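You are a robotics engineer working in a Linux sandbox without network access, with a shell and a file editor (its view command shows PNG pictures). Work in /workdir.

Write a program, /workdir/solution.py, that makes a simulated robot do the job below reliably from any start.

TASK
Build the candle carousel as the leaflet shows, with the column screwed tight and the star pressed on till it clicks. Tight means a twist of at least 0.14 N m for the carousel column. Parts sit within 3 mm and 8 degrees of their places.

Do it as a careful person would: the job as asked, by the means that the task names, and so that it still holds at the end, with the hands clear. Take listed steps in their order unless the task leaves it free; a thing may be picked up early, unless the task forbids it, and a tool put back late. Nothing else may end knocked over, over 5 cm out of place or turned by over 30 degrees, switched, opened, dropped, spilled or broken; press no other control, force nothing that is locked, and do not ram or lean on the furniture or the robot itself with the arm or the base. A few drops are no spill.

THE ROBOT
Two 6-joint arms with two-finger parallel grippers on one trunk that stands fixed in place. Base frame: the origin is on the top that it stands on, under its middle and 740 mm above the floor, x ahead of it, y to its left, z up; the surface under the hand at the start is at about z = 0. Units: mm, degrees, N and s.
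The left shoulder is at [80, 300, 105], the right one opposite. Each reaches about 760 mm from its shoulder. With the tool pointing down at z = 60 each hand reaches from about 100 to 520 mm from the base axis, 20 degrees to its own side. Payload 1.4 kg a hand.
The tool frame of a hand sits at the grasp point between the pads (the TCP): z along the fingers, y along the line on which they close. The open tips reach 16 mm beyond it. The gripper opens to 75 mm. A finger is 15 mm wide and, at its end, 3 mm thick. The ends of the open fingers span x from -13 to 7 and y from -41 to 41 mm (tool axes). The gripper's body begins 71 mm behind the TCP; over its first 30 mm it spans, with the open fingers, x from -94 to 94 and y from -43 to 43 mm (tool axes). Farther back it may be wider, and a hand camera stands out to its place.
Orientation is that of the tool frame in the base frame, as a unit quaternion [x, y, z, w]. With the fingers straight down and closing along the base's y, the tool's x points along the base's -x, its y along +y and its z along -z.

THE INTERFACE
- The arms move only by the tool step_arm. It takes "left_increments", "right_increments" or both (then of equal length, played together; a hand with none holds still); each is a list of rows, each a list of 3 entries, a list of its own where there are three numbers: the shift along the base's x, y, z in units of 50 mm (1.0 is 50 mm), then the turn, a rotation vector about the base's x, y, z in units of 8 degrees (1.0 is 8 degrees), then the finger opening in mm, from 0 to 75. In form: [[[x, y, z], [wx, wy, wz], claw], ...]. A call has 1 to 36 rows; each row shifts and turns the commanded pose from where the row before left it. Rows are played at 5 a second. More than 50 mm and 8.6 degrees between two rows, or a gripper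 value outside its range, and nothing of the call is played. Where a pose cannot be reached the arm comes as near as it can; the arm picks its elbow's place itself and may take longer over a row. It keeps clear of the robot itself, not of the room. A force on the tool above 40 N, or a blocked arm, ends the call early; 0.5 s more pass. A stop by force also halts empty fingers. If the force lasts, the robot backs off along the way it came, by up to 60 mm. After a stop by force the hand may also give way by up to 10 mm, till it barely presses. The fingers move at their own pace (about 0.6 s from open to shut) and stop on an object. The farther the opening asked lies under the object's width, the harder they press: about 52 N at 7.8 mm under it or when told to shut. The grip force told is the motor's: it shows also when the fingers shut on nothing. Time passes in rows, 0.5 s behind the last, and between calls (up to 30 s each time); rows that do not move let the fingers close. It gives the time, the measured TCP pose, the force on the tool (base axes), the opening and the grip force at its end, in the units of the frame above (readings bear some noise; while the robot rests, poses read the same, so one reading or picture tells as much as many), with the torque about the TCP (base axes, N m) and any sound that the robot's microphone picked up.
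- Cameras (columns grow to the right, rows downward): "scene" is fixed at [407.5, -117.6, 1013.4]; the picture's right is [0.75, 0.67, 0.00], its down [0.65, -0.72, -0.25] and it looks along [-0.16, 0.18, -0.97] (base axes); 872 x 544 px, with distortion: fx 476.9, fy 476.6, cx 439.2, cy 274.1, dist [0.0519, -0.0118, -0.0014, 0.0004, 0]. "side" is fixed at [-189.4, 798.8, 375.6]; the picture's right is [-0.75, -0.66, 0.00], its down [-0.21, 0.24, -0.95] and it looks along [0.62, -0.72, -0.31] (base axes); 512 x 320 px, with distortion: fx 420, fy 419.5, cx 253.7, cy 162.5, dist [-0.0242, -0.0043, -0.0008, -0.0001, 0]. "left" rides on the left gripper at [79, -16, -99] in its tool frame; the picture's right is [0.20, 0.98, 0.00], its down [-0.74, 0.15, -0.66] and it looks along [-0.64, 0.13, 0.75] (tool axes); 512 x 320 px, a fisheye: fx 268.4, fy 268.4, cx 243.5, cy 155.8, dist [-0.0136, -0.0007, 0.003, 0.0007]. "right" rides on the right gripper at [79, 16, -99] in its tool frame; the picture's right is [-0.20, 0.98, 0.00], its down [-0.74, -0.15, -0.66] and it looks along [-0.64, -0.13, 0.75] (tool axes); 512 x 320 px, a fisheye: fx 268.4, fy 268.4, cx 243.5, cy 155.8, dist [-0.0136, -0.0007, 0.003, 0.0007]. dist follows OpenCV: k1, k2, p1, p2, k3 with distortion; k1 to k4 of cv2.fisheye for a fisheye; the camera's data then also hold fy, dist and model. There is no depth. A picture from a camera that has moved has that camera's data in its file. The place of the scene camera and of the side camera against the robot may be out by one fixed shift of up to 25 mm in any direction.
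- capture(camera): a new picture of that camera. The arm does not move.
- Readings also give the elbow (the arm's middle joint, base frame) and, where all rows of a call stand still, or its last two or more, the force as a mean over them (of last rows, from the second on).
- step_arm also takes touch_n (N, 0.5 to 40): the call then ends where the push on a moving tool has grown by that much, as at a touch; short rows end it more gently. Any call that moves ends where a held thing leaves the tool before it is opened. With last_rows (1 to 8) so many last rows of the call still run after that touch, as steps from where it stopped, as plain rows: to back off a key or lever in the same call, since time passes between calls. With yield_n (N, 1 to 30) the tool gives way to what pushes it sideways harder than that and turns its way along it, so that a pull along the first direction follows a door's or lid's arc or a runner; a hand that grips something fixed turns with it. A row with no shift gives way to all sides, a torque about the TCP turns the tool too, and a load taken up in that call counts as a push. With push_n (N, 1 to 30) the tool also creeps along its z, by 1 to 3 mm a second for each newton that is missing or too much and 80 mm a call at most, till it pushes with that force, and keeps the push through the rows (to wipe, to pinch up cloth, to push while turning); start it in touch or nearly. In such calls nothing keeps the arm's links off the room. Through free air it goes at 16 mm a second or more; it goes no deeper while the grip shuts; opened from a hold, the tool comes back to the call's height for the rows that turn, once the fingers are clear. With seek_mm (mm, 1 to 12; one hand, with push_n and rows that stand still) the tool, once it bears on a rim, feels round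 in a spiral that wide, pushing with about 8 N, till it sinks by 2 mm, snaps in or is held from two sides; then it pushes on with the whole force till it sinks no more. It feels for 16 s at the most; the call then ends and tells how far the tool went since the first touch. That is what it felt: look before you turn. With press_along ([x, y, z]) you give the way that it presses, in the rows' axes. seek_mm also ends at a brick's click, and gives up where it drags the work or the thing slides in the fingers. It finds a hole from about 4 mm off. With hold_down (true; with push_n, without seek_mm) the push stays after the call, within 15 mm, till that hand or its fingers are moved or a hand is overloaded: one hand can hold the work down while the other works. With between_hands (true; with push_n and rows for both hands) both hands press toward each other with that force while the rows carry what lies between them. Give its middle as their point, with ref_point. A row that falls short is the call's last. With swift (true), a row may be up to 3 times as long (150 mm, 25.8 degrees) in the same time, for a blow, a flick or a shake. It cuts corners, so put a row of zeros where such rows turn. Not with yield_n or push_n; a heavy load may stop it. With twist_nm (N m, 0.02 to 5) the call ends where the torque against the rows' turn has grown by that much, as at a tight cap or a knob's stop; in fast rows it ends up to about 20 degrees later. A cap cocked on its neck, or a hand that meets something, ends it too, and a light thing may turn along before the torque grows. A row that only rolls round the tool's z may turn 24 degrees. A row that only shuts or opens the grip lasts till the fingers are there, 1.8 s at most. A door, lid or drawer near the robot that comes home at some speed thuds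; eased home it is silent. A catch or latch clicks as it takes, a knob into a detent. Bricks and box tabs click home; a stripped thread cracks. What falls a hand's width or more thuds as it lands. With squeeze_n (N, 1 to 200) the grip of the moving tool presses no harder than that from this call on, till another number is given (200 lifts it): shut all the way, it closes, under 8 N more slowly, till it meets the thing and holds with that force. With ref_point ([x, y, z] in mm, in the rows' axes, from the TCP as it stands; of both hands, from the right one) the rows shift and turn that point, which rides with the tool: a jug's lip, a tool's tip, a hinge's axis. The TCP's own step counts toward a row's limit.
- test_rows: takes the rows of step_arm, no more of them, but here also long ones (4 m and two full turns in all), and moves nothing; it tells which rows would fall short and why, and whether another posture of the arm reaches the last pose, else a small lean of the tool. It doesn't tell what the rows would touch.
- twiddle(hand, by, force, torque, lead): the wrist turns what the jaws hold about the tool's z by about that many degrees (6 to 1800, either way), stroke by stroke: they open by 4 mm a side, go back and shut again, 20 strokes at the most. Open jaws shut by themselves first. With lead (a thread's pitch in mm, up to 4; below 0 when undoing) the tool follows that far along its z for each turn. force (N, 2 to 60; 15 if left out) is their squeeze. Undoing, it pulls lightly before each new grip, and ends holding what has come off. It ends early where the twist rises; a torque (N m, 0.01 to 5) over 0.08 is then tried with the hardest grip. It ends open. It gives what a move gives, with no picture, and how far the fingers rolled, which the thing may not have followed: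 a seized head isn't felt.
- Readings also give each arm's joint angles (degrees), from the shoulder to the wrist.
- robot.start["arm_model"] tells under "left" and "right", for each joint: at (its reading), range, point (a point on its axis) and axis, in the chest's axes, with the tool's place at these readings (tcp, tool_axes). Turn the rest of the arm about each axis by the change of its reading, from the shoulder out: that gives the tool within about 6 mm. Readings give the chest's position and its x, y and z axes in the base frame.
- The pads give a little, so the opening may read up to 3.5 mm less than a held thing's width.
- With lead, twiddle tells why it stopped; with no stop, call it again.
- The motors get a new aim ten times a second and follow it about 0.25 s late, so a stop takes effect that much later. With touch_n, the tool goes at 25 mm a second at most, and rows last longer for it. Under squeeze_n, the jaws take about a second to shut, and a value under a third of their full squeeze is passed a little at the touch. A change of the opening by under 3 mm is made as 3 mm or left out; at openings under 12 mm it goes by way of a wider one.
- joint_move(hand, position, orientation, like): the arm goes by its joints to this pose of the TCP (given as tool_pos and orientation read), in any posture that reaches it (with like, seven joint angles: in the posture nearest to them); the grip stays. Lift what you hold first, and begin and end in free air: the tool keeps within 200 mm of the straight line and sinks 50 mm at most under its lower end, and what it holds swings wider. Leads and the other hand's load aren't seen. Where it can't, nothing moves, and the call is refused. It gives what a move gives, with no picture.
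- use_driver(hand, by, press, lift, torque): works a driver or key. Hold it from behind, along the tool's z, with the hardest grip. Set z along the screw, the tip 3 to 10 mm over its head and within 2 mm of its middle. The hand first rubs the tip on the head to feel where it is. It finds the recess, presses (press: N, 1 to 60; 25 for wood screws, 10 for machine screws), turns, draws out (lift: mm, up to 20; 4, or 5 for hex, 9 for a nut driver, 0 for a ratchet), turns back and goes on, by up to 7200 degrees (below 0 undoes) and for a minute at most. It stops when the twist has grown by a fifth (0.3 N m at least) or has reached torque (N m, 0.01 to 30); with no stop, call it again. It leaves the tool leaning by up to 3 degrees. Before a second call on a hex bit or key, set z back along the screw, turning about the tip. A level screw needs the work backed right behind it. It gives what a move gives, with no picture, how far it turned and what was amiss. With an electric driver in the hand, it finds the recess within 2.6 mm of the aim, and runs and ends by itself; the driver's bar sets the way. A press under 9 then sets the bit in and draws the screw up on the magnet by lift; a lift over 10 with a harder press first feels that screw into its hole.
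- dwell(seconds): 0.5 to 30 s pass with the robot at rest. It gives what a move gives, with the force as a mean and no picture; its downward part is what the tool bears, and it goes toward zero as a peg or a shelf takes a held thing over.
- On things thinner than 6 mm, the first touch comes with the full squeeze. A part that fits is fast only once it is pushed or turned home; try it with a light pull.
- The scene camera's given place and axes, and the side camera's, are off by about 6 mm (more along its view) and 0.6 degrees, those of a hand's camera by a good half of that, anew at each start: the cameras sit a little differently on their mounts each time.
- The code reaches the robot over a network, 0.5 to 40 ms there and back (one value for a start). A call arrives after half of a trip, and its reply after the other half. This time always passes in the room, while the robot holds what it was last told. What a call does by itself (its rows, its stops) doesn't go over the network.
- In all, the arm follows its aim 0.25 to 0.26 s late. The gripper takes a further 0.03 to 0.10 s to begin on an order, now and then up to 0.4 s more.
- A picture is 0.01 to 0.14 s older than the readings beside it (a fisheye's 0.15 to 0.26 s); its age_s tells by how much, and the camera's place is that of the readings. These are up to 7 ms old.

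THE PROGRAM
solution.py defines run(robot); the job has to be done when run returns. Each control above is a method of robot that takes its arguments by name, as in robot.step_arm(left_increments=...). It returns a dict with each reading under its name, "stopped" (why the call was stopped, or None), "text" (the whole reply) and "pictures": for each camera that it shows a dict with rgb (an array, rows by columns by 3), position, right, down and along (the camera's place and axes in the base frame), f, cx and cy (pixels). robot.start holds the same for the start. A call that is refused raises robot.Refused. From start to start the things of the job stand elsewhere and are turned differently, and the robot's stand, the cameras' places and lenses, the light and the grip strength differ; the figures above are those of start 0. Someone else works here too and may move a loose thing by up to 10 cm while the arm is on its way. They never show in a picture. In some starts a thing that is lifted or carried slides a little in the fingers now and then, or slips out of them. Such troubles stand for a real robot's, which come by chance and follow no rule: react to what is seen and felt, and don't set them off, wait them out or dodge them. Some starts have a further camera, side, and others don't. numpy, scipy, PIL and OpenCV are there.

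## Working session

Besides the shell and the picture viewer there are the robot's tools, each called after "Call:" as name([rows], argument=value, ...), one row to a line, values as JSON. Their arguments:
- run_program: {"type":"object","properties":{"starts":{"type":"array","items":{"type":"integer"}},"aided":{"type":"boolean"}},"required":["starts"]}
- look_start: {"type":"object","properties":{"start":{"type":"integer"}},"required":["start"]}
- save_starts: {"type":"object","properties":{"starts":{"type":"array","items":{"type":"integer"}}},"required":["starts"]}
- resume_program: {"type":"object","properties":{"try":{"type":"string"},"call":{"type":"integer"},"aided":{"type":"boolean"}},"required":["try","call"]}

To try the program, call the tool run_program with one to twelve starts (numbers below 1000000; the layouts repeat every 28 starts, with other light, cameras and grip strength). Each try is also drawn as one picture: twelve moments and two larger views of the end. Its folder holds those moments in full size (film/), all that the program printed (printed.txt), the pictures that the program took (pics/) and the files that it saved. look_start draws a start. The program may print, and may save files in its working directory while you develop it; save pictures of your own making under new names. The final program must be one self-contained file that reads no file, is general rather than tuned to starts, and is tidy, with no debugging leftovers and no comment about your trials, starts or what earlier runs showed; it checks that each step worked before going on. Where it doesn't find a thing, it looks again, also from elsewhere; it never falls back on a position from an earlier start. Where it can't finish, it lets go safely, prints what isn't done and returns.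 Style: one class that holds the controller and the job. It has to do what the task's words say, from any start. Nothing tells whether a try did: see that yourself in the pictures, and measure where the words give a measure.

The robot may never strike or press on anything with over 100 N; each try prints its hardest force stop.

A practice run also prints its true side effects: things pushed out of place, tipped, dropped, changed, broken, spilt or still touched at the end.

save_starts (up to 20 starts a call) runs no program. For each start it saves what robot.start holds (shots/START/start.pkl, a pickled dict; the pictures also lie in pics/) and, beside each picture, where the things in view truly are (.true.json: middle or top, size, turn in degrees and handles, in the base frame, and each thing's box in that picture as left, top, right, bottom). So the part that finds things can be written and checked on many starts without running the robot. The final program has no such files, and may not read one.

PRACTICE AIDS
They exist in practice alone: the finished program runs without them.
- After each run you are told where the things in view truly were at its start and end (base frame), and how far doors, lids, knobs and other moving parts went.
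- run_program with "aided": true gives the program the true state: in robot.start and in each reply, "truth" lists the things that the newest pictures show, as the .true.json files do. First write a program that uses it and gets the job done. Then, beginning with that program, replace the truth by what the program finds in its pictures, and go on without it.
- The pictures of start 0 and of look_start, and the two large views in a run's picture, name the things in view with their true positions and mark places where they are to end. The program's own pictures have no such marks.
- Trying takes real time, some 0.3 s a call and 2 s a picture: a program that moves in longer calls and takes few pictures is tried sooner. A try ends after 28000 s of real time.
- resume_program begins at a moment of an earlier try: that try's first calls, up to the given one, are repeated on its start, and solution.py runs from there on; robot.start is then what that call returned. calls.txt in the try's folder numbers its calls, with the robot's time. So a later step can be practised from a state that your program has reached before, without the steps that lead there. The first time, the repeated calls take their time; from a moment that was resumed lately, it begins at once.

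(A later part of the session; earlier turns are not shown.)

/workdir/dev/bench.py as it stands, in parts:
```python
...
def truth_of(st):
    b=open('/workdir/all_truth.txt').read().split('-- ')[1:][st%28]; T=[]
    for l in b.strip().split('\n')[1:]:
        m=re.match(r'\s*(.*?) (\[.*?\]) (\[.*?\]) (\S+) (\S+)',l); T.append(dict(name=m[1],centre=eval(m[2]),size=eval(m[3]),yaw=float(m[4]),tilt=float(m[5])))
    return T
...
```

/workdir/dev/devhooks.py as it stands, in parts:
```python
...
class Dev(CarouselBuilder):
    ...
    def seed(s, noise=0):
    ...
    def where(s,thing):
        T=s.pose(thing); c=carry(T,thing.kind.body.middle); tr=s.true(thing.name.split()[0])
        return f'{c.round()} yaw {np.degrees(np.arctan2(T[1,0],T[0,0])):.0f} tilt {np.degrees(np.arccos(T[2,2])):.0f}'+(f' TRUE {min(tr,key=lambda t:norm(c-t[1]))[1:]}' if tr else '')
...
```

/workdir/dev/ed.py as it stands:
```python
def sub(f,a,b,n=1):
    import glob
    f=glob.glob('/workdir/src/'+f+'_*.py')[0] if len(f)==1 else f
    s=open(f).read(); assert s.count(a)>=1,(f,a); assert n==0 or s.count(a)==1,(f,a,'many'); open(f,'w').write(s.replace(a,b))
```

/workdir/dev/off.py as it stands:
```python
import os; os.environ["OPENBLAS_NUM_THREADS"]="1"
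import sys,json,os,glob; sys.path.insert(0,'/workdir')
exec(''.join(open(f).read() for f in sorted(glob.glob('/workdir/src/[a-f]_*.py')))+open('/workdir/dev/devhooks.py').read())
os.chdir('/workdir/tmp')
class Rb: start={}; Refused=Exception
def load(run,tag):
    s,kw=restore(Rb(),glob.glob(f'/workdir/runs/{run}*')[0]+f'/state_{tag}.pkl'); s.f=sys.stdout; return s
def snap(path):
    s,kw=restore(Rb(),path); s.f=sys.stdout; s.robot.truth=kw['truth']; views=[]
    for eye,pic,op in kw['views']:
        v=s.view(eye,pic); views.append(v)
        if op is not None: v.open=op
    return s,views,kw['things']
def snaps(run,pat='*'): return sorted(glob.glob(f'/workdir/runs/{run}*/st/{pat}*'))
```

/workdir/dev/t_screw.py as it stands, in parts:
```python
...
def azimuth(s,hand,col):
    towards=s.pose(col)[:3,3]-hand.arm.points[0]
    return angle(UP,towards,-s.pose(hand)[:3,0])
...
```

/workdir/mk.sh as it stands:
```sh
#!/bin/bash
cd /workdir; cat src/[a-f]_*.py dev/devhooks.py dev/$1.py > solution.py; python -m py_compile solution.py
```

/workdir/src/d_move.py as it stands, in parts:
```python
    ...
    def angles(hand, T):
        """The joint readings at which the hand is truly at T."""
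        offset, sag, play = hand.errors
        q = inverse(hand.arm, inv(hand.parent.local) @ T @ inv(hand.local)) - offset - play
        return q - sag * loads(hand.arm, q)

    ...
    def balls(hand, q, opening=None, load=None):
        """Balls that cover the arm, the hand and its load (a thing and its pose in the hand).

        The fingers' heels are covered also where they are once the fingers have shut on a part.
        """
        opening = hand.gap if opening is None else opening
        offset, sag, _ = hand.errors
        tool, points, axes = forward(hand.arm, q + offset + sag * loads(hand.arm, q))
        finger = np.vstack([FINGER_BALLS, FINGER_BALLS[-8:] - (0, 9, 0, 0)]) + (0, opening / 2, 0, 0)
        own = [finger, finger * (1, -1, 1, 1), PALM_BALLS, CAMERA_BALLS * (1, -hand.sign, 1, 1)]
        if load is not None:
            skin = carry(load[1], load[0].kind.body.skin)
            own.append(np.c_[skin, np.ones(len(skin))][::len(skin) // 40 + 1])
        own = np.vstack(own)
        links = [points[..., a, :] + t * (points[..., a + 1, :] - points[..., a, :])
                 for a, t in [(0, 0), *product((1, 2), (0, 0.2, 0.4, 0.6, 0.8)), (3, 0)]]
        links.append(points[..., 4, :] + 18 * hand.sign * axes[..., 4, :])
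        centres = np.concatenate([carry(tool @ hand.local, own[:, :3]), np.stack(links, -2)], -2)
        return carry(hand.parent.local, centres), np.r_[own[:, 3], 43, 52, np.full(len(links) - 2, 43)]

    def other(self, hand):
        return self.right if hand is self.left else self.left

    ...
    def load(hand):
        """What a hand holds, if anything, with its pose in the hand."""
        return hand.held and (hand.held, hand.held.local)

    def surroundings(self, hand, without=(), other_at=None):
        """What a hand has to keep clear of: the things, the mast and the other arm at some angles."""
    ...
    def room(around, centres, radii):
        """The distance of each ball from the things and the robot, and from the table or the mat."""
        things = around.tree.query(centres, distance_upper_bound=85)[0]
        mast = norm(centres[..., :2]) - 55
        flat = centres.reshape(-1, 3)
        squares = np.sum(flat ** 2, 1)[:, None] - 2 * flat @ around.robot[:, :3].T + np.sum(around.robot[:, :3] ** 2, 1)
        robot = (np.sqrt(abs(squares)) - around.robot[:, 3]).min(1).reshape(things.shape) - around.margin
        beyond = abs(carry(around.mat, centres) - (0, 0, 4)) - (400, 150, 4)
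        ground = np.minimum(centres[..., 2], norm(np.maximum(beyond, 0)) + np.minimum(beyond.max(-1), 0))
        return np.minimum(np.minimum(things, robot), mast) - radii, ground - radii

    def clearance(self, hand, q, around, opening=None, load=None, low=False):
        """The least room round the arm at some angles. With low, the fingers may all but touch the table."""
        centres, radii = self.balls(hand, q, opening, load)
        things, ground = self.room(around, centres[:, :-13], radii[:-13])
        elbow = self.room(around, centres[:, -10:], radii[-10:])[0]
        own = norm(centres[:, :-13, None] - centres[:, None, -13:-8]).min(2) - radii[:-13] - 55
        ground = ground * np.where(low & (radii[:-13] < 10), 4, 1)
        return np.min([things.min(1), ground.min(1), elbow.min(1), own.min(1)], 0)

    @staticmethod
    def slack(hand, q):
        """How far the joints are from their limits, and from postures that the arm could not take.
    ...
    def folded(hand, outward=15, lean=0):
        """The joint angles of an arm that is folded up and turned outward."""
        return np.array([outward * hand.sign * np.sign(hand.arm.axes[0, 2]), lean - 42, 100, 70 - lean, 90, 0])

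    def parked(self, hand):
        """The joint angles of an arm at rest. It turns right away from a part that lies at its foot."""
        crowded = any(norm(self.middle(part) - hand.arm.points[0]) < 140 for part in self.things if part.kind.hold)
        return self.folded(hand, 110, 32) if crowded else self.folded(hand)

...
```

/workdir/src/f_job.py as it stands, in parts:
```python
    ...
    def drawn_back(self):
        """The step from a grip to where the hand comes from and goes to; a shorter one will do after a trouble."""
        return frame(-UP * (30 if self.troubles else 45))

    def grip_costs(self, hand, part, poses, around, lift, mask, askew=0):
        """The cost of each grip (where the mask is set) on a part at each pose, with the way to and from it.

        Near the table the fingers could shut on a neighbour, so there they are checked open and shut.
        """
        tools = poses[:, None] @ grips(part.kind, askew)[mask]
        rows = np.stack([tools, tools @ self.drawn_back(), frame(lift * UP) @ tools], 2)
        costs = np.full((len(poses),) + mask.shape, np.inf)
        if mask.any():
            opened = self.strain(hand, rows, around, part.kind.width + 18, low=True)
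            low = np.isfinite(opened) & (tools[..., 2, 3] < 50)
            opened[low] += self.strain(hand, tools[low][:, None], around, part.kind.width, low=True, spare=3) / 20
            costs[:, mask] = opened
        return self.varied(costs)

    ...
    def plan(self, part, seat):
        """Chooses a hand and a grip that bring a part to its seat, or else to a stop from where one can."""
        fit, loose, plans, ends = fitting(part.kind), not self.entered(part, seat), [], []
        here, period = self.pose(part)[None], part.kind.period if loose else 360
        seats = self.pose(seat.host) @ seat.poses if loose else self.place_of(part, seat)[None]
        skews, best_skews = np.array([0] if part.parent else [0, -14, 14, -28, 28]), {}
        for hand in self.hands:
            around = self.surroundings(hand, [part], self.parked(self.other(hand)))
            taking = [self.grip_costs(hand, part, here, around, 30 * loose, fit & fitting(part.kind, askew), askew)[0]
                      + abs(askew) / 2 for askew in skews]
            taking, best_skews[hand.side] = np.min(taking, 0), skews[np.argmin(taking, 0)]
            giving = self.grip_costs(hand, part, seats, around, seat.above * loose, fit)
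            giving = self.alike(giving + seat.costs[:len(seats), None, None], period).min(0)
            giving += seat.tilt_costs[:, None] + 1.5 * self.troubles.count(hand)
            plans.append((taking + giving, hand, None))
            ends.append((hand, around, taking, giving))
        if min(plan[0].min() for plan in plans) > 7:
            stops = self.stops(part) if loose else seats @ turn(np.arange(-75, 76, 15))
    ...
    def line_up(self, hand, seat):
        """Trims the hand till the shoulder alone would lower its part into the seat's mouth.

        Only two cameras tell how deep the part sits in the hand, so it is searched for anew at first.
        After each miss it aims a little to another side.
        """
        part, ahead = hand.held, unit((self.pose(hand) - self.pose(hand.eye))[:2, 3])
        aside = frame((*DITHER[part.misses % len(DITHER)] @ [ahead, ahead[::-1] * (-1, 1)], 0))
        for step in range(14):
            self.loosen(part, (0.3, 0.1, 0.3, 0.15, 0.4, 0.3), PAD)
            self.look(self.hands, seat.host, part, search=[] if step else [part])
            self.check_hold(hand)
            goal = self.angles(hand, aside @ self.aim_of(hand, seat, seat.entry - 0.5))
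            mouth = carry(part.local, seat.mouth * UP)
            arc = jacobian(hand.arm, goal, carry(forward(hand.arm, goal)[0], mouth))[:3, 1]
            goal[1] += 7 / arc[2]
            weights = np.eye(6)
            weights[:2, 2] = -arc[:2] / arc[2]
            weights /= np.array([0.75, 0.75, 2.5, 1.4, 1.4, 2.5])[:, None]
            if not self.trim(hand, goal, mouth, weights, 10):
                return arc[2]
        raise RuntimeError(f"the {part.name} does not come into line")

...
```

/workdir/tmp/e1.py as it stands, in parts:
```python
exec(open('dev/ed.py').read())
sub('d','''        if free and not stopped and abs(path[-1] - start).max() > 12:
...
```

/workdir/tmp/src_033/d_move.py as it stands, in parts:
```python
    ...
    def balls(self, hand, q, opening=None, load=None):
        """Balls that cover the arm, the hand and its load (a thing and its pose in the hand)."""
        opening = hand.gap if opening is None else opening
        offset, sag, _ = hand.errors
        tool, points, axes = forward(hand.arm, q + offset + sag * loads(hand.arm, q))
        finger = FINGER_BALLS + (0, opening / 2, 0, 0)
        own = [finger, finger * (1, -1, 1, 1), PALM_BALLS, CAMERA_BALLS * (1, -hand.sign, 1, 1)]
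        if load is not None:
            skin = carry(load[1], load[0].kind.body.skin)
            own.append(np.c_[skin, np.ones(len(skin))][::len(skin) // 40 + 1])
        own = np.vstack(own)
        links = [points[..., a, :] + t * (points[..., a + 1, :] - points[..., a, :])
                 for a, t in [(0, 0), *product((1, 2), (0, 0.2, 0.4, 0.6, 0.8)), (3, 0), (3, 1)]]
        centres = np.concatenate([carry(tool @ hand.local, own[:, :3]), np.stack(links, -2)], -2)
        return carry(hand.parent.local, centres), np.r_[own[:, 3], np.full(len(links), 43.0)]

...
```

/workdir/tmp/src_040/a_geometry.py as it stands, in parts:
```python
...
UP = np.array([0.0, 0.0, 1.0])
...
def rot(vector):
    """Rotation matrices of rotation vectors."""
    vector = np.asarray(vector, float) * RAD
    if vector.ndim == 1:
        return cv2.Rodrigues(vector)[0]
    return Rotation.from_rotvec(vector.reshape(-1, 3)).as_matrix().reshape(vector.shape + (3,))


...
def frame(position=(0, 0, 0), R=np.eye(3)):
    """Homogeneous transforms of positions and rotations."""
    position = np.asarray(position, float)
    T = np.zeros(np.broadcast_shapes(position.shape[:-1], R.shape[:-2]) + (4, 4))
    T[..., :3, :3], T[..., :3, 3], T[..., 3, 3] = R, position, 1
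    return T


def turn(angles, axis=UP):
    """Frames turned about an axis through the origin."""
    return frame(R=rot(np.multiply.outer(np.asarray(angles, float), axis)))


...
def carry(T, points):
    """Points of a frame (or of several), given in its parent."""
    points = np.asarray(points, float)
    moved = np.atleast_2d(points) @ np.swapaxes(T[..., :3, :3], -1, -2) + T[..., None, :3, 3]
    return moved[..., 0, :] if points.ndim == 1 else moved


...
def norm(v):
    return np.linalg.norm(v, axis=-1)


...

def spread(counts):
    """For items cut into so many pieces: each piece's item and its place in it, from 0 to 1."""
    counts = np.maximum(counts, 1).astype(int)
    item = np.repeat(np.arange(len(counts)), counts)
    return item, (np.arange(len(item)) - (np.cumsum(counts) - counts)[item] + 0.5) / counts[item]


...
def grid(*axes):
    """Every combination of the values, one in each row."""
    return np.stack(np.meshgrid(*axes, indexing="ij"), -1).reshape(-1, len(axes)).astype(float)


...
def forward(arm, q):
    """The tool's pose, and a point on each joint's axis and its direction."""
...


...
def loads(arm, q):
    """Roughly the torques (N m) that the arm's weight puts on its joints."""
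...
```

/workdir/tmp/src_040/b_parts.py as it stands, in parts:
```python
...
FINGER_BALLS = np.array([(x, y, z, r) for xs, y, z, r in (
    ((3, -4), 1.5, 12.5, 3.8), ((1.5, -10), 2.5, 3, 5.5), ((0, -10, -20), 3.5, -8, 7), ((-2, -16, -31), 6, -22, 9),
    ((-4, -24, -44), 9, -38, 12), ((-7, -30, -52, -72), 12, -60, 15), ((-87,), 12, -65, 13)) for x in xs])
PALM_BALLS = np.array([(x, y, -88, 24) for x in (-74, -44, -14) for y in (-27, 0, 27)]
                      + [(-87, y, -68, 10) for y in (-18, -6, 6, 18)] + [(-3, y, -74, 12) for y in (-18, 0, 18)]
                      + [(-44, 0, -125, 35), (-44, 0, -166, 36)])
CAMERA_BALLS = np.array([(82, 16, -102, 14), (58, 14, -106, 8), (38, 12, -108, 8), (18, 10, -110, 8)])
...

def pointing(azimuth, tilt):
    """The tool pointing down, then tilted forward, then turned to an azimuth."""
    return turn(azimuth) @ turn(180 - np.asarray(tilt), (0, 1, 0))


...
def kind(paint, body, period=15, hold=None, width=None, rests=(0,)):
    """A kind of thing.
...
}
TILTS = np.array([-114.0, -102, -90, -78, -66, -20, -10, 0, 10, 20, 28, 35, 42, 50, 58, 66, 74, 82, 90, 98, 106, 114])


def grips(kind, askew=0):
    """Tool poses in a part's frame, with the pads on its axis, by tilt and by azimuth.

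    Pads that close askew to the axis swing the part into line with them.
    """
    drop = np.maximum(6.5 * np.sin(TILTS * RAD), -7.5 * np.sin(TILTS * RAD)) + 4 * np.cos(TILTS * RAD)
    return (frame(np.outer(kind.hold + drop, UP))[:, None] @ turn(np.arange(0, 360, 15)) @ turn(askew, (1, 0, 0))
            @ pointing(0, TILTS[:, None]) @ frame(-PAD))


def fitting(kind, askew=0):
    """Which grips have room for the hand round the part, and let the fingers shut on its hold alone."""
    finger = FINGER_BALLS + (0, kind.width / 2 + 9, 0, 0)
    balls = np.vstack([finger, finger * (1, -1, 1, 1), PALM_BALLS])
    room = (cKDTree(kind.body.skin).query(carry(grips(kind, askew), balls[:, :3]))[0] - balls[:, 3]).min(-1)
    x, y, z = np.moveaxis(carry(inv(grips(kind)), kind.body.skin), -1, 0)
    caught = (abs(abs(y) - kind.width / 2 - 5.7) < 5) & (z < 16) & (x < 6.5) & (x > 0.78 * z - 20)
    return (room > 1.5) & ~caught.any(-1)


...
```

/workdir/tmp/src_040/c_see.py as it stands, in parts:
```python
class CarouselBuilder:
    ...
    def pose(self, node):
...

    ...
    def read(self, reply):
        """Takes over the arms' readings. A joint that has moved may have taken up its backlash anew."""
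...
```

```bash
cd /workdir && cat > tmp/e2.py <<'EOF'
exec(open('dev/ed.py').read())
sub('f','''            goal[1] += 7 / arc[2]
''','''            goal[1] += 7 / arc[2]
            if abs(goal - hand.q).max() > 14:
                raise RuntimeError(f"the {part.name} has turned in the {hand.name}")
''')
sub('d','''        opening = hand.gap if opening is None else opening
        offset, sag, _ = hand.errors
        tool, points, axes = forward(hand.arm, q + offset + sag * loads(hand.arm, q))
        finger = np.vstack([FINGER_BALLS, FINGER_BALLS[-8:] - (0, 9, 0, 0)]) + (0, opening / 2, 0, 0)
        own = [finger, finger * (1, -1, 1, 1), PALM_BALLS, CAMERA_BALLS * (1, -hand.sign, 1, 1)]
        if load is not None:
            skin = carry(load[1], load[0].kind.body.skin)
            own.append(np.c_[skin, np.ones(len(skin))][::len(skin) // 40 + 1])
        own = np.vstack(own)
''','''        offset, sag, _ = hand.errors
        tool, points, axes = forward(hand.arm, q + offset + sag * loads(hand.arm, q))
        own = hand_balls(hand.sign, hand.gap if opening is None else opening)
        if load is not None:
            skin = carry(load[1], load[0].kind.body.skin)
            own = np.vstack([own, np.c_[skin, np.ones(len(skin))][::len(skin) // 40 + 1]])
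''')
sub('d','''        """Balls that cover the arm, the hand and its load (a thing and its pose in the hand).

        The fingers' heels are covered also where they are once the fingers have shut on a part.
        """
''','''        """Balls that cover the arm, the hand and its load (a thing and its pose in the hand)."""
''')
sub('b','''def pointing(''','''def hand_balls(side, opening):
    """Balls that cover a hand, the fingers' heels also where they are once they have shut on a part."""
    finger = np.vstack([FINGER_BALLS, FINGER_BALLS[-8:] - (0, 9, 0, 0)]) + (0, opening / 2, 0, 0)
    return np.vstack([finger, finger * (1, -1, 1, 1), PALM_BALLS, CAMERA_BALLS * (1, -side, 1, 1)])


def pointing(''')
sub('a','''def spread(counts):''','''def from_box(points, middle, half):
    """The distance of points from an upright box, negative inside it."""
    beyond = abs(points - middle) - half
    return norm(np.maximum(beyond, 0)) + np.minimum(beyond.max(-1), 0)


def spread(counts):''')
sub('d','''        beyond = abs(carry(around.mat, centres) - (0, 0, 4)) - (400, 150, 4)
        ground = np.minimum(centres[..., 2], norm(np.maximum(beyond, 0)) + np.minimum(beyond.max(-1), 0))
''','''        ground = np.minimum(centres[..., 2], from_box(carry(around.mat, centres), (0, 0, 4), (400, 150, 4)))
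''')
sub('d','''        """The least room round the arm at some angles. With low, the fingers may all but touch the table."""
''','''        """The least room round the arm at some angles. With low, the fingers may all but touch the table.

        The robot keeps a hand off the foot of its arm as if the fingers were wide open.
        """
''')
sub('d','''        return np.min([things.min(1), ground.min(1), elbow.min(1), own.min(1)], 0)
''','''        wide = hand_balls(hand.sign, 75)
        foot = from_box(carry(forward(hand.arm, q)[0], wide[:, :3]), (60, 300 * hand.sign, 0), (20, 85, 67))
        return np.min([room.min(1) for room in (things, ground, elbow, own, foot - wide[:, 3] - 18)], 0)
''')
EOF
python tmp/e2.py; ./mk.sh t_all; cat dev/plans.py; timeout 560 python dev/plans.py 3
```

```text
exec(open('/workdir/dev/bench.py').read().split("def scene_case")[0])
def one(st):
    start=pickle.load(open(f'/workdir/shots/{st}/start.pkl','rb')); start['truth']=truth_of(st)
    s=Dev(Record(start=start,Refused=Exception)); s.f=open('/dev/null','w'); s.seed(); out=[]
    for h in s.hands: h.q=s.folded(h)
    s.candles.sort(key=lambda c:s.pose(c)[1,3])
    for p in [s.column,*s.candles,s.yoke,*s.bells,s.collar,s.wheel,s.star,s.star]:
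        if p is s.star and p.parent: p.kind=KINDS['star by its faces']
        seat=p.seat=s.seat_of(p); t=p.name[:3]+':'
        try:
            s.troubles=[]
            for _ in range(4):
                try: h,g,stop=s.plan(p,seat)
                except RuntimeError: s.troubles=[None]; t+='!'; h,g,stop=s.plan(p,seat)
                t+=f"{h.side[0]}{round(np.degrees(np.arccos(-g[2,2]))*np.sign(-g[2,0]))}"+(f"~{np.degrees(np.arcsin(g[2,1])):.0f}" if abs(g[2,1])>.01 else '')+('>' if stop is not None else '')
                if stop is None: break
                s.attach(p,None,stop)
            if s.cost>7: t+=f'({s.cost:.0f})'
        except RuntimeError as e: t+='FAIL'
        s.attach(p,seat.host,s.pose(seat.host)@seat.poses[int(os.environ.get('BAR',0))*(p is s.yoke)])
        if p is s.column: p.local=frame(14.3*UP)
        out.append(t)
    import resource
    return f'{st} '+' '.join(out)+f' mem {resource.getrusage(0).ru_maxrss//1000} t {time.process_time():.0f}'
import inspect
src=open('/workdir/src/f_job.py').read(); i=src.index('    def plan('); j=src.index('    def stops(')
exec('class X:\n'+src[i:j].replace('        if np.isinf(costs.min()):','        self.cost=costs.min()\n        if np.isinf(costs.min()):')); CarouselBuilder.plan=X.plan
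if __name__=='__main__':
    from multiprocessing import Pool
    with Pool(2) as p:
        for r in p.imap(one,[int(a) for a in sys.argv[1:]] or range(28)): print(r,flush=True)
3 col:l58 can:r42 can:l20 can:r35 can:r42 yok:l66 bel:r20 bel:l50 col:r42 whe:r35 sta:l82 sta:r50 mem 100 t 9
```

```bash
cd /workdir && cp tmp/plans.txt tmp/plans_old.txt; timeout 570 python dev/plans.py > tmp/plans.txt; diff <(cut -d' ' -f1-13 tmp/plans_old.txt) <(cut -d' ' -f1-13 tmp/plans.txt); grep 'FAIL\|!\|(' tmp/plans.txt; grep -n "plan yoke\|!!" runs/040_start143/log.txt | head; grep -n "plan yoke\|!!" runs/040_start115/log.txt | head
```

```text
10 col:l50 can:r42 can:r35 can:l10 can:l35 yok:l35 bel:r28 bel:r28 col:r42 whe:r35 sta:l90(8) sta:l50 mem 150 t 61
23 col:l50 can:r42 can:r42 can:l10 can:l35 yok:l35 bel:r28 bel:r28 col:l42 whe:r35 sta:l90(8) sta:l50 mem 150 t 129
335: 551   149   plan yoke left tilt 66 stop None
344: 562   150    !! RuntimeError('something is in the way of the left hand') 
352: 581   158   plan yoke left tilt 58 stop None
357: 586   159    !! RuntimeError('the left hand was held up: out of reach') 
361: 589   159    !! RuntimeError('the left hand was held up: None') 
365: 590   160    !! RuntimeError('the left hand was held up: None') 
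369: 591   160    !! RuntimeError('the left hand was held up: None') 
373: 592   160    !! RuntimeError('the left hand was held up: None') 
377: 593   160    !! RuntimeError('the left hand was held up: None') 
381: 594   160    !! RuntimeError('the left hand was held up: None') 
304: 504   129   plan yoke left tilt 66 stop None
531: 821   189   !! RuntimeError('no grip brings the star to its place') 
```

```bash
cd /workdir && cat > tmp/e3.py <<'EOF'
exec(open('dev/ed.py').read())
sub('d','''        wide = hand_balls(hand.sign, 75)
        foot = from_box(carry(forward(hand.arm, q)[0], wide[:, :3]), (60, 300 * hand.sign, 0), (20, 85, 67))
        return np.min([room.min(1) for room in (things, ground, elbow, own, foot - wide[:, 3] - 18)], 0)
''','''        wide = hand_balls(hand.sign, 75)
        feet = from_box(abs(carry(forward(hand.arm, q)[0], wide[:, :3])), (60, 300, 0), (20, 85, 67)) - wide[:, 3] - 18
        return np.min([room.min(1) for room in (things, ground, elbow, own, feet)], 0)
''')
sub('d','''The robot keeps a hand off the foot of its arm as if''','''The robot keeps a hand off the arms' feet as if''')
EOF
python tmp/e3.py; ./mk.sh t_all; timeout 570 python dev/plans.py > tmp/plans.txt; diff <(cut -d' ' -f1-13 tmp/plans_old.txt) <(cut -d' ' -f1-13 tmp/plans.txt); grep 'FAIL\|!\|(' tmp/plans.txt
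```

```text
4c4
< 3 col:l58 can:r42 can:l20 can:r35 can:r42 yok:l66 bel:r20 bel:l50 col:r42 whe:r35 sta:l82 sta:r50
---
> 3 col:l58 can:r42 can:l20 can:r35 can:r42 yok:!FAIL bel:r20 bel:l50 col:r42 whe:r35 sta:l82 sta:r50
3 col:l58 can:r42 can:l20 can:r35 can:r42 yok:!FAIL bel:r20 bel:l50 col:r42 whe:r35 sta:l82 sta:r50 mem 170 t 40
10 col:l50 can:r42 can:r35 can:l10 can:l35 yok:l35 bel:r28 bel:r28 col:r42 whe:r35 sta:l90(8) sta:l50 mem 170 t 67
23 col:l50 can:r42 can:r42 can:l10 can:l35 yok:l35 bel:r28 bel:r28 col:l42 whe:r35 sta:l90(8) sta:l50 mem 152 t 136
```

```bash
cd /workdir && cat > tmp/y3.py <<'EOF'
exec(open('/workdir/dev/bench.py').read().split("def scene_case")[0])
st=3
start=pickle.load(open(f'/workdir/shots/{st}/start.pkl','rb')); start['truth']=truth_of(st)
s=Dev(Record(start=start,Refused=Exception)); s.f=open('/dev/null','w'); s.seed()
for h in s.hands: h.q=s.folded(h)
for t in start['truth']: print(t['name'],t['centre'],t['yaw'],t['tilt'])
p=s.yoke; T=s.pose(p); print(T.round(2))
for hand in s.hands:
    around=s.surroundings(hand,[p],s.parked(s.other(hand)))
    for askew in (0,-14,14,-28,28):
        G=grips(p.kind,askew); fit=fitting(p.kind)&fitting(p.kind,askew)
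        tools=T@G
        q=s.angles(hand,tools); sl=s.slack(hand,q)
        for i,j in zip(*np.where(fit&(sl>2))):
            qq=q[i,j][None]
            centres,radii=s.balls(hand,qq,40)
            things,ground=s.room(around,centres[:,:-13],radii[:-13])
            wide=hand_balls(hand.sign,75)
            feet=(from_box(abs(carry(forward(hand.arm,qq)[0],wide[:,:3])),(60,300,0),(20,85,67))-wide[:,3]).min()
            if things.min()>0 and ground.min()>0: print(hand.side,askew,TILTS[i],j*15,'slack %.0f things %.0f ground %.1f feet %.0f'%(sl[i,j],things.min(),ground.min(),feet),qq[0].round())
EOF
python tmp/y3.py | sort -k12 -n | tail -50; ls runs/040_start143/*.png shots/3/pics 2>/dev/null
```

```text
right 28 28.0 30 slack 2 things 66 ground 3.0 feet -8 [ 43. -41. 152.  69.  78. -77.]
right 28 28.0 45 slack 4 things 78 ground 1.7 feet -8 [ 54. -34. 150.  69.  83. -79.]
left -14 58.0 150 slack 60 things 13 ground 6.6 feet -7 [ 80.  34.  94.   9.  73. -35.]
left 0 58.0 150 slack 52 things 13 ground 2.0 feet -7 [ 83.  31. 102.  -2.  82. -43.]
right -28 0.0 210 slack 3 things 72 ground 0.5 feet -6 [ 43. -38. 151.  73. 105. 104.]
right 28 35.0 30 slack 2 things 54 ground 3.0 feet -6 [ 30. -41. 152.  71.  71. -90.]
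left -28 58.0 165 slack 53 things 12 ground 0.1 feet -5 [ 79.  32. 101.  -3.  75. -14.]
right 28 -10.0 330 slack 4 things 66 ground 3.0 feet -4 [ 46. -34. 150.  61.  89. -21.]
right 28 35.0 45 slack 5 things 67 ground 1.7 feet -4 [ 42. -34. 149.  71.  77. -90.]
right 28 42.0 30 slack 3 things 41 ground 3.0 feet -3 [  17.  -37.  151.   74.   65. -104.]
right 14 42.0 60 slack 3 things 68 ground 4.4 feet -2 [  37.  -41.  151.   75.   76. -115.]
left -14 58.0 135 slack 57 things 9 ground 7.0 feet -1 [ 78.  41.  76.  31.  65. -48.]
left 0 58.0 135 slack 62 things 5 ground 3.7 feet -1 [ 80.  35.  90.  16.  71. -56.]
right 28 42.0 45 slack 5 things 54 ground 1.6 feet -1 [  31.  -32.  149.   74.   72. -102.]
 [   0.      0.      0.      1.  ]]
 [   1.     -0.07   -0.   -243.  ]
 [  -0.03   -0.5     0.87    5.44]
[[  -0.06   -0.86   -0.5   135.25]
bell yoke [128.0, -243.0, 18.0] 94.0 30.0
blue prep board [290.0, -100.0, 4.0] -90.0 0.0
candle rack [220.0, 150.0, 18.0] -90.0 0.0
carousel collar [406.0, 199.0, 19.0] -80.0 0.0
carousel column [380.0, -245.0, 97.0] -90.0 0.0
carousel dish [282.0, -65.0, 21.0] -118.0 0.0
carousel leaflet [545.0, 117.0, 133.0] -90.0 0.0
chime bell [145.0, -479.0, 20.0] 69.0 0.0
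chime bell [180.0, -336.0, 20.0] -88.0 0.0
left -28 58.0 150 slack 63 things 13 ground 3.2 feet 0 [ 77.  38.  85.  18.  65. -27.]
short red candle [220.0, 128.0, 51.0] -90.0 0.0
short red candle [220.0, 172.0, 51.0] -90.0 0.0
short red candle [220.0, 216.0, 51.0] -90.0 0.0
short red candle [220.0, 84.0, 51.0] -90.0 0.0
top star [387.0, 252.0, 15.0] -39.0 100.0
vane wheel [398.0, -380.0, 20.0] -42.0 0.0
right -28 -10.0 225 slack 4 things 66 ground 0.2 feet 3 [ 37. -34. 150.  70. 103.  85.]
right 14 -20.0 315 slack 5 things 64 ground 7.6 feet 3 [ 55. -28. 149.  61.  99.   5.]
right 28 50.0 45 slack 3 things 40 ground 1.5 feet 3 [  19.  -27.  148.   76.   67. -115.]
left -28 58.0 135 slack 41 things 6 ground 2.0 feet 5 [ 76.  49.  60.  45.  59. -41.]
right 28 -20.0 315 slack 6 things 63 ground 2.6 feet 5 [ 39. -28. 148.  62.  86. -15.]
right 0 -20.0 315 slack 6 things 65 ground 4.1 feet 6 [ 69. -22. 148.  63. 110.  26.]
right -28 -20.0 225 slack 4 things 53 ground 1.6 feet 9 [ 22. -32. 150.  68.  94.  70.]
right 14 -20.0 300 slack 4 things 62 ground 5.4 feet 11 [ 44. -35. 150.  61.  94.   8.]
left -14 66.0 120 slack 36 things 13 ground 4.8 feet 13 [ 75.  51.  58.  50.  53. -63.]
left 0 66.0 120 slack 47 things 11 ground 5.6 feet 15 [ 76.  42.  76.  35.  56. -71.]
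right 0 -20.0 300 slack 5 things 64 ground 6.0 feet 15 [ 60. -28. 149.  63. 107.  29.]
left 0 74.0 120 slack 45 things 1 ground 4.7 feet 22 [ 73.  42.  79.  30.  47. -72.]
left 0 66.0 105 slack 17 things 2 ground 7.7 feet 24 [ 75.  59.  40.  69.  53. -88.]
right 0 -20.0 285 slack 4 things 63 ground 8.3 feet 24 [ 50. -35. 150.  63. 103.  32.]
left 0 74.0 105 slack 15 things 16 ground 7.3 feet 31 [ 73.  61.  40.  71.  45. -91.]
right 0 -66.0 270 slack 18 things 45 ground 5.5 feet 40 [ 19.  12. 134.  70.  83.  13.]
runs/040_start143/film.png

shots/3/pics:
000_left.json
000_left.png
000_left.true.json
000_right.json
000_right.png
000_right.true.json
000_scene.json
000_scene.png
000_scene.true.json
000_side.json
000_side.png
000_side.true.json
```

```bash
cd /workdir && cat >> tmp/y3.py <<'EOF'
print('----')
s.troubles=[None]
for hand,ti,az in [(s.left,66,120),(s.left,74,120),(s.left,66,105),(s.left,74,105),(s.right,-20,285),(s.right,-66,270)]:
    around=s.surroundings(hand,[p],s.parked(s.other(hand)))
    tool=T@grips(p.kind)[list(TILTS).index(ti),az//15]
    rows=np.array([tool,tool@s.drawn_back(),frame(30*UP)@tool]); q=s.angles(hand,rows)
    centres,radii=s.balls(hand,q,40)
    things,ground=s.room(around,centres[:,:-13],radii[:-13])
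    k=things[0].argmin()
    print(hand.side,ti,az,'slack',s.slack(hand,q).round(),'clear',s.clearance(hand,q,around,40,low=True).round(1),'J3',q[:,2].round(),'J4',q[:,3].round(),'nearest ball',centres[0,k].round(),radii[k])
EOF
python tmp/y3.py | sed -n '/----/,$p'
```

```text
----
left 66 120 slack [47. 45. 46.] clear [-2.5 20.1  0.3] J3 [76. 76. 71.] J4 [35. 39. 41.] nearest ball [ 234. -153.   45.] 14.0
left 74 120 slack [45. 43. 45.] clear [ 1.3 11.1  4.4] J3 [79. 79. 75.] J4 [30. 35. 36.] nearest ball [ 239. -156.   27.] 14.0
left 66 105 slack [ 17.   9. -92.] clear [ 5.9 25.9 -4.1] J3 [ 40.  34. -90.] J4 [69. 77. 79.] nearest ball [ 111. -262.  135.] 13.0
left 74 105 slack [ 15. -92. -92.] clear [ 13.4  -1.8 -11.8] J3 [ 40. -90. -90.] J4 [71. 79. 80.] nearest ball [ 126. -257.  137.] 13.0
right -20 285 slack [ 4. 10. 10.] clear [-11.3  -9.1  -5.6] J3 [150. 144. 144.] J4 [63. 71. 70.] nearest ball [ 139. -262.   20.] 3.8
right -66 270 slack [18. 11. 10.] clear [ 7.3 10.7 10.5] J3 [134. 127. 130.] J4 [70. 77. 78.] nearest ball [ 194. -267.   34.] 12.0
```

View /workdir/shots/3/pics/000_scene.png

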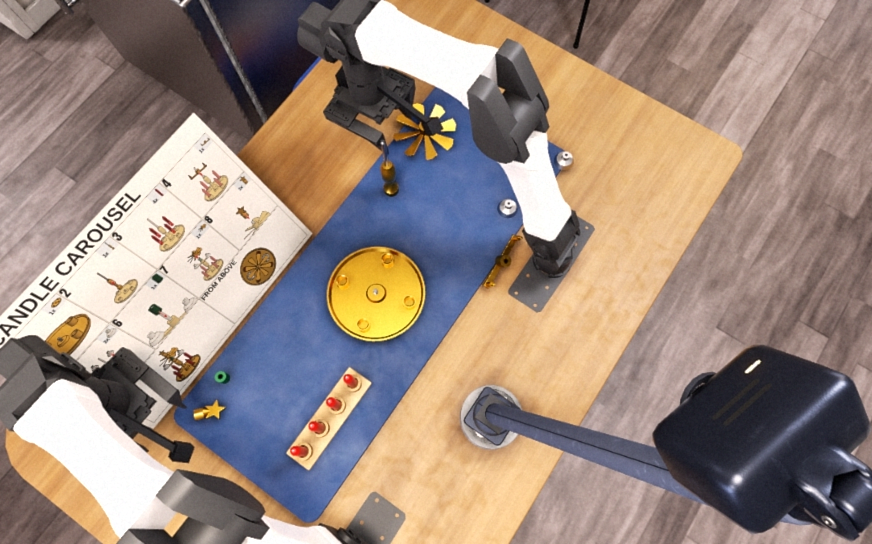

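```bash
cd /workdir && cat > tmp/e4.py <<'EOF'
exec(open('dev/ed.py').read())
sub('b','''def grips(kind, askew=0):
    """Tool poses in a part's frame, with the pads on its axis, by tilt and by azimuth.

    Pads that close askew to the axis swing the part into line with them.
    """
''','''# Makeshifts for a tight place: pads that close askew swing a part into line; the others are half steps.
SKEWS = np.vstack([np.outer((0, -14, 14, -28, 28), (1, 0, 0)), grid((0,), (-4, 4), (-7.5, 7.5))])


def grips(kind, askew=SKEWS[0]):
    """Tool poses in a part's frame, with the pads on its axis, by tilt and by azimuth."""
''')
sub('b','''turn(np.arange(0, 360, 15)) @ turn(askew, (1, 0, 0))
''','''turn(np.arange(0, 360, 15)) @ frame(R=rot(askew))
''')
sub('b','def fitting(kind, askew=0):','def fitting(kind, askew=SKEWS[0]):')
sub('b','''106, 114])


# Makeshifts''','''106, 114])
# Makeshifts''')
sub('f','lift, mask, askew=0):','lift, mask, askew=SKEWS[0]):')
sub('f','''np.array([0] if part.parent else [0, -14, 14, -28, 28]), {}''','''SKEWS[:1] if part.parent else SKEWS, {}''')
sub('f','''+ abs(askew) / 2 for askew''','''+ norm(askew) / 2 for askew''')
EOF
python tmp/e4.py; ./mk.sh t_all; timeout 570 python dev/plans.py > tmp/plans.txt; diff <(cut -d' ' -f1-13 tmp/plans_old.txt) <(cut -d' ' -f1-13 tmp/plans.txt); grep 'FAIL\|!\|(' tmp/plans.txt; tail -2 tmp/plans.txt
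```

```text
4c4
< 3 col:l58 can:r42 can:l20 can:r35 can:r42 yok:l66 bel:r20 bel:l50 col:r42 whe:r35 sta:l82 sta:r50
---
> 3 col:l58 can:r42 can:l20 can:r35 can:r42 yok:l70(11) bel:r20 bel:l50 col:r42 whe:r35 sta:l82 sta:r50
3 col:l58 can:r42 can:l20 can:r35 can:r42 yok:l70(11) bel:r20 bel:l50 col:r42 whe:r35 sta:l82 sta:r50 mem 170 t 38
10 col:l50 can:r42 can:r35 can:l10 can:l35 yok:l35 bel:r28 bel:r28 col:r42 whe:r35 sta:l90(8) sta:l50 mem 132 t 86
23 col:l50 can:r42 can:r42 can:l10 can:l35 yok:l35 bel:r28 bel:r28 col:l42 whe:r35 sta:l90(8) sta:l50 mem 170 t 187
26 col:r50 can:r50 can:l10 can:l10 can:l28 yok:l50 bel:l50 bel:l28 col:l35 whe:r42 sta:l114>r82 sta:r58 mem 135 t 212
27 col:l50 can:r42 can:r42 can:l10 can:l35 yok:l35 bel:l35 bel:r28 col:l35 whe:r35 sta:l-66>r82 sta:l50 mem 170 t 219
```

```bash
cd /workdir && grep -n '!!\|plan \|CHECK' runs/040_start134/log.txt | sed -n 1,60p; grep -n '!!\|plan star' runs/040_start115/log.txt
```

```text
31:  82    55  CHECKPOINT column_0 call 82
36:  86    60   plan column right tilt 50 stop None
139: 238    85  CHECKPOINT candle_0 call 238
143: 246    86   plan candle right tilt 50 stop None
172: 287    93  CHECKPOINT candle2_0 call 287
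176: 295    94   plan candle 2 left tilt 10 stop None
206: 331   101  CHECKPOINT candle3_0 call 331
210: 339   102   plan candle 3 left tilt 10 stop None
240: 378   108  CHECKPOINT candle4_0 call 378
244: 386   110   plan candle 4 left tilt 35 stop None
273: 423   116  CHECKPOINT yoke_0 call 423
278: 431   121   plan yoke left tilt 35 stop None
312: 477   128  CHECKPOINT bell_0 call 477
317: 485   133   plan bell right tilt 28 stop None
347: 520   141  CHECKPOINT bell2_0 call 520
352: 528   145   plan bell 2 left tilt 50 stop None
396: 589   158  CHECKPOINT collar_0 call 589
401: 596   160   plan collar left tilt 42 stop None
432: 636   166  CHECKPOINT wheel_0 call 636
437: 644   169   plan wheel left tilt 42 stop None
466: 685   175  CHECKPOINT star_0 call 685
471: 693   180   plan star left tilt 82 stop None
503: 742   186   plan star right tilt 50 stop None
528: 790   191  CHECKPOINT yoke_1 call 790
532: 797   192   !! RuntimeError('no grip brings the yoke to its place') 
537: 798   193   !! RuntimeError('no grip brings the yoke to its place') 
542: 799   193   !! RuntimeError('no grip brings the yoke to its place') 
496: 768   184   plan star left tilt 82 stop None
531: 821   189   !! RuntimeError('no grip brings the star to its place') 
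536: 822   190   plan star left tilt 58 stop None
```

```bash
cd /workdir && sed -n 500,560p runs/040_start134/log.txt | cut -c1-220; echo; sed -n 520,560p runs/040_start115/log.txt | cut -c1-220
```

```text
 734   186  > mount star
 734   186   > find star
 742   186    look star:0.59/114 dish:0.25/10 bell:0.27/9 column:0.33/24 sur 3
 742   186   plan star right tilt 50 stop None
 742   186   > pick right hand star
 749   187    recover star True [0.65 0.66 0.67 0.65] 143 moved [-0.1 -0.1 -0. ] [ 0.8 -0.6 -0.9]
 749   187    look star:0.66/143 sur 1
 751   187    look star:0.60/173 sur 1
 754   187    trim [ 0.5  2.1 -1.9 -0.   0.  -0.1] -> [-0.5  0.7  0.8 -0.1 -0.2 -0.2] 2
 755   188    look star:0.56/189 collar:0.17/7 sur 1
 756   188    grip star gap 5.5 pad in part [-0.2 -0.  33. ]
 761   188   look column:0.61/54 star:0.58/202 collar:0.23/8 sur 2
 761   188   offset [ 0.3 -0.2  1.7] rot [  1.   -1.  -16.4] F [-1.8 -0.3  0.7] [('star', [341.0, 98.0, 217.0], 70.0, 1)]
 761   188   > lower right hand
 764   189    look column:0.61/55 star:0.48/200 sur 2
 764   189    offset [ 0.4 -0.2  1.3] rot [ 0.  -0.5 -0.1] F [-0.4 -0.5  0.3] [('star', [341.0, 98.0, 216.0], 86.0, 1)]
 764   189   > click right hand star
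 770   189      reply ['heard: snap']
 771   189   > release right hand column
 775   189   look star:0.51/144 sur 1
 775   189   offset [0.4 0.3 0. ] rot [ 0.5 -0.1 -1. ] F  [('star', [341.0, 98.0, 215.0], 86.0, 0)]
 775   189  > inspect
 783   190   recover yoke True [0.62 0.65 0.62 0.65] 87 moved [-0.2  0.5 -0.1] [-0.5 -0.1  0.2]
 783   190   look dish:0.60/476 star:0.67/77 wheel:0.55/200 collar:0.26/9 bell 2:0.62/83 bell:0.69/55 yoke:0.66/86 candle 4:0.49/50 candle 3:0.69/42 candle 2:0.72/40 candle:0.83/19 column:0.53/106 sur 3
 783   190   offset [-0.  -0.  -0.1] rot [-0.  0.  0.] F  [('column', [341.0, 98.0, 111.0], -80.0, 0)]
 790   191   recover yoke True [0.56 0.54 0.53 0.56] 77 moved [-0.1 -0.  -0. ] [0.4 0.8 6.8]
 790   191   look dish:0.65/474 star:0.58/86 wheel:0.63/203 collar:0.37/10 bell 2:0.38/59 bell:0.33/84 yoke:0.56/75 candle 4:0.80/40 candle 3:0.74/51 candle 2:0.55/14 candle:0.73/43 column:0.53/110 sur 3
 790   191   offset [-0.  -0.  -0.1] rot [-0.  0.  0.] F  [('column', [341.0, 98.0, 111.0], -80.0, 0)]
 790   191  CHECKPOINT yoke_1 call 790
 790   191  > mount yoke
 790   191   > find yoke
 797   192    look yoke:0.47/106 bell:0.14/50 bell 2:0.16/121 sur 4
 797   192   !! RuntimeError('no grip brings the yoke to its place') 
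 797   192  > back_off
 797   192  > mount yoke
 797   192   > find yoke
 798   192    look yoke:0.48/106 bell:0.11/50 bell 2:0.16/121 sur 2
 798   193   !! RuntimeError('no grip brings the yoke to its place') 
 798   193  > back_off
 798   193  > mount yoke
 798   193   > find yoke
 799   193    look yoke:0.45/106 bell:0.15/50 bell 2:0.15/121 sur 2
 799   193   !! RuntimeError('no grip brings the yoke to its place') 
 799   193  > back_off
 799   193  > mount yoke
 799   193   > find yoke
 803   194    look yoke:0.33/113 bell:0.17/106 bell 2:0.23/95 sur 2 AMISS yoke
 803   194    recover yoke True [0.67 0.67 0.67 0.67] 114 moved [ 0.1 -0.4  0. ] [-0.1 -1.3 -4.9]
 803   194  > back_off
 806   195  > back_off
 806   195  END []

 806   188    look column:0.29/37 star:0.63/152 sur 4
 806   188    offset [-0.2 -0.4  1.5] rot [ 0.4 -0.2 -1.4] F [-0.8 -0.5  2.9] [('star', [284.0, -67.0, 220.0], -2.0, 1)]
 806   188   > lower left hand
 809   189    look column:0.36/38 star:0.67/145 wheel:0.37/651 sur 6
 809   189    offset [-0.3 -0.   1.7] rot [-0.2 -0.7 -0.4] F [ 0.4  0.3 -0.3] [('star', [283.0, -67.0, 220.0], -1.0, 1)]
 809   189   > release left hand column
 813   189   look column:0.34/39 star:0.51/260 sur 8
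 813   189   offset [-0.3  0.4 -1.4] rot [ 0.5 -0.7 -1.2] F  [('star', [284.0, -66.0, 216.0], 0.0, 0)]
 813   189  > mount star
 813   189   > find star
 821   189    look star:0.56/122 collar:0.21/6 sur 3
 821   189   !! RuntimeError('no grip brings the star to its place') 
 821   189  > back_off
 821   189  > mount star
 821   189   > find star
 822   190    look star:0.56/122 collar:0.22/6 column:0.37/34 sur 2
 822   190   plan star left tilt 58 stop None
 822   190   > pick left hand star
 829   191    recover star True [0.76 0.77 0.76 0.76] 162 moved [ 0.  0. -0.] [-0.8 -0.3 -2.1]
 829   191    look star:0.76/162 sur 4
 831   191    look star:0.69/176 sur 3
 833   191    trim [ 1.7 -0.3 -0.5 -0.1  0.1  0. ] -> [-0.2  0.4  0.1  0.1 -0.1 -0.1] 1
 834   191    look star:0.54/182 sur 2
 835   191    grip star gap 5.5 pad in part [-0.9 -0.  34.7]
 840   192   look dish:0.52/45 column:0.46/70 star:0.61/183 sur 10
 840   192   offset [-0.4  0.6  1.5] rot [ 0.1 -0.4 26.4] F [0.7 1.7 0.5] [('star', [284.0, -67.0, 217.0], -2.0, 0)]
 840   192   > lower left hand
 843   192    look column:0.50/70 star:0.59/184 candle 2:0.38/37 collar:0.38/9 sur 3
 843   192    offset [0.6 0.7 1.2] rot [-0.1 -0.7  0.5] F [-0.6  2.5  0.1] [('star', [284.0, -67.0, 216.0], -28.0, 0)]
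 843   192   > click left hand star
 850   192      reply ['heard: snap']
 851   192   > release left hand column
 855   193   look star:0.58/165 sur 0
 855   193   offset [-0.2  1.  -0.2] rot [ 0.4 -0.6  0.9] F  [('star', [284.0, -66.0, 215.0], -28.0, 0)]
 855   193  CHECKPOINT wheel_1 call 855
 855   193  > mount wheel
 855   193   > find wheel
 863   193    look wheel:0.58/323 collar:0.34/7 sur 5
 863   194   plan wheel left tilt 58 stop None
 863   194   > pick left hand wheel
 870   195    recover wheel True [0.64 0.64 0.62 0.64] 345 moved [0.  0.1 0. ] [-0.5 -0.6  0.9]
```

```bash
cd /workdir && ./mk.sh t_all && cat dev/t_all.py && awk 'length>120' src/*.py
```

```text
def run(robot):
    s=Dev(robot); s.run()
    s.log('END',[(t.name,s.fault(t)) for t in s.things if t.kind.hold and s.fault(t)])
```

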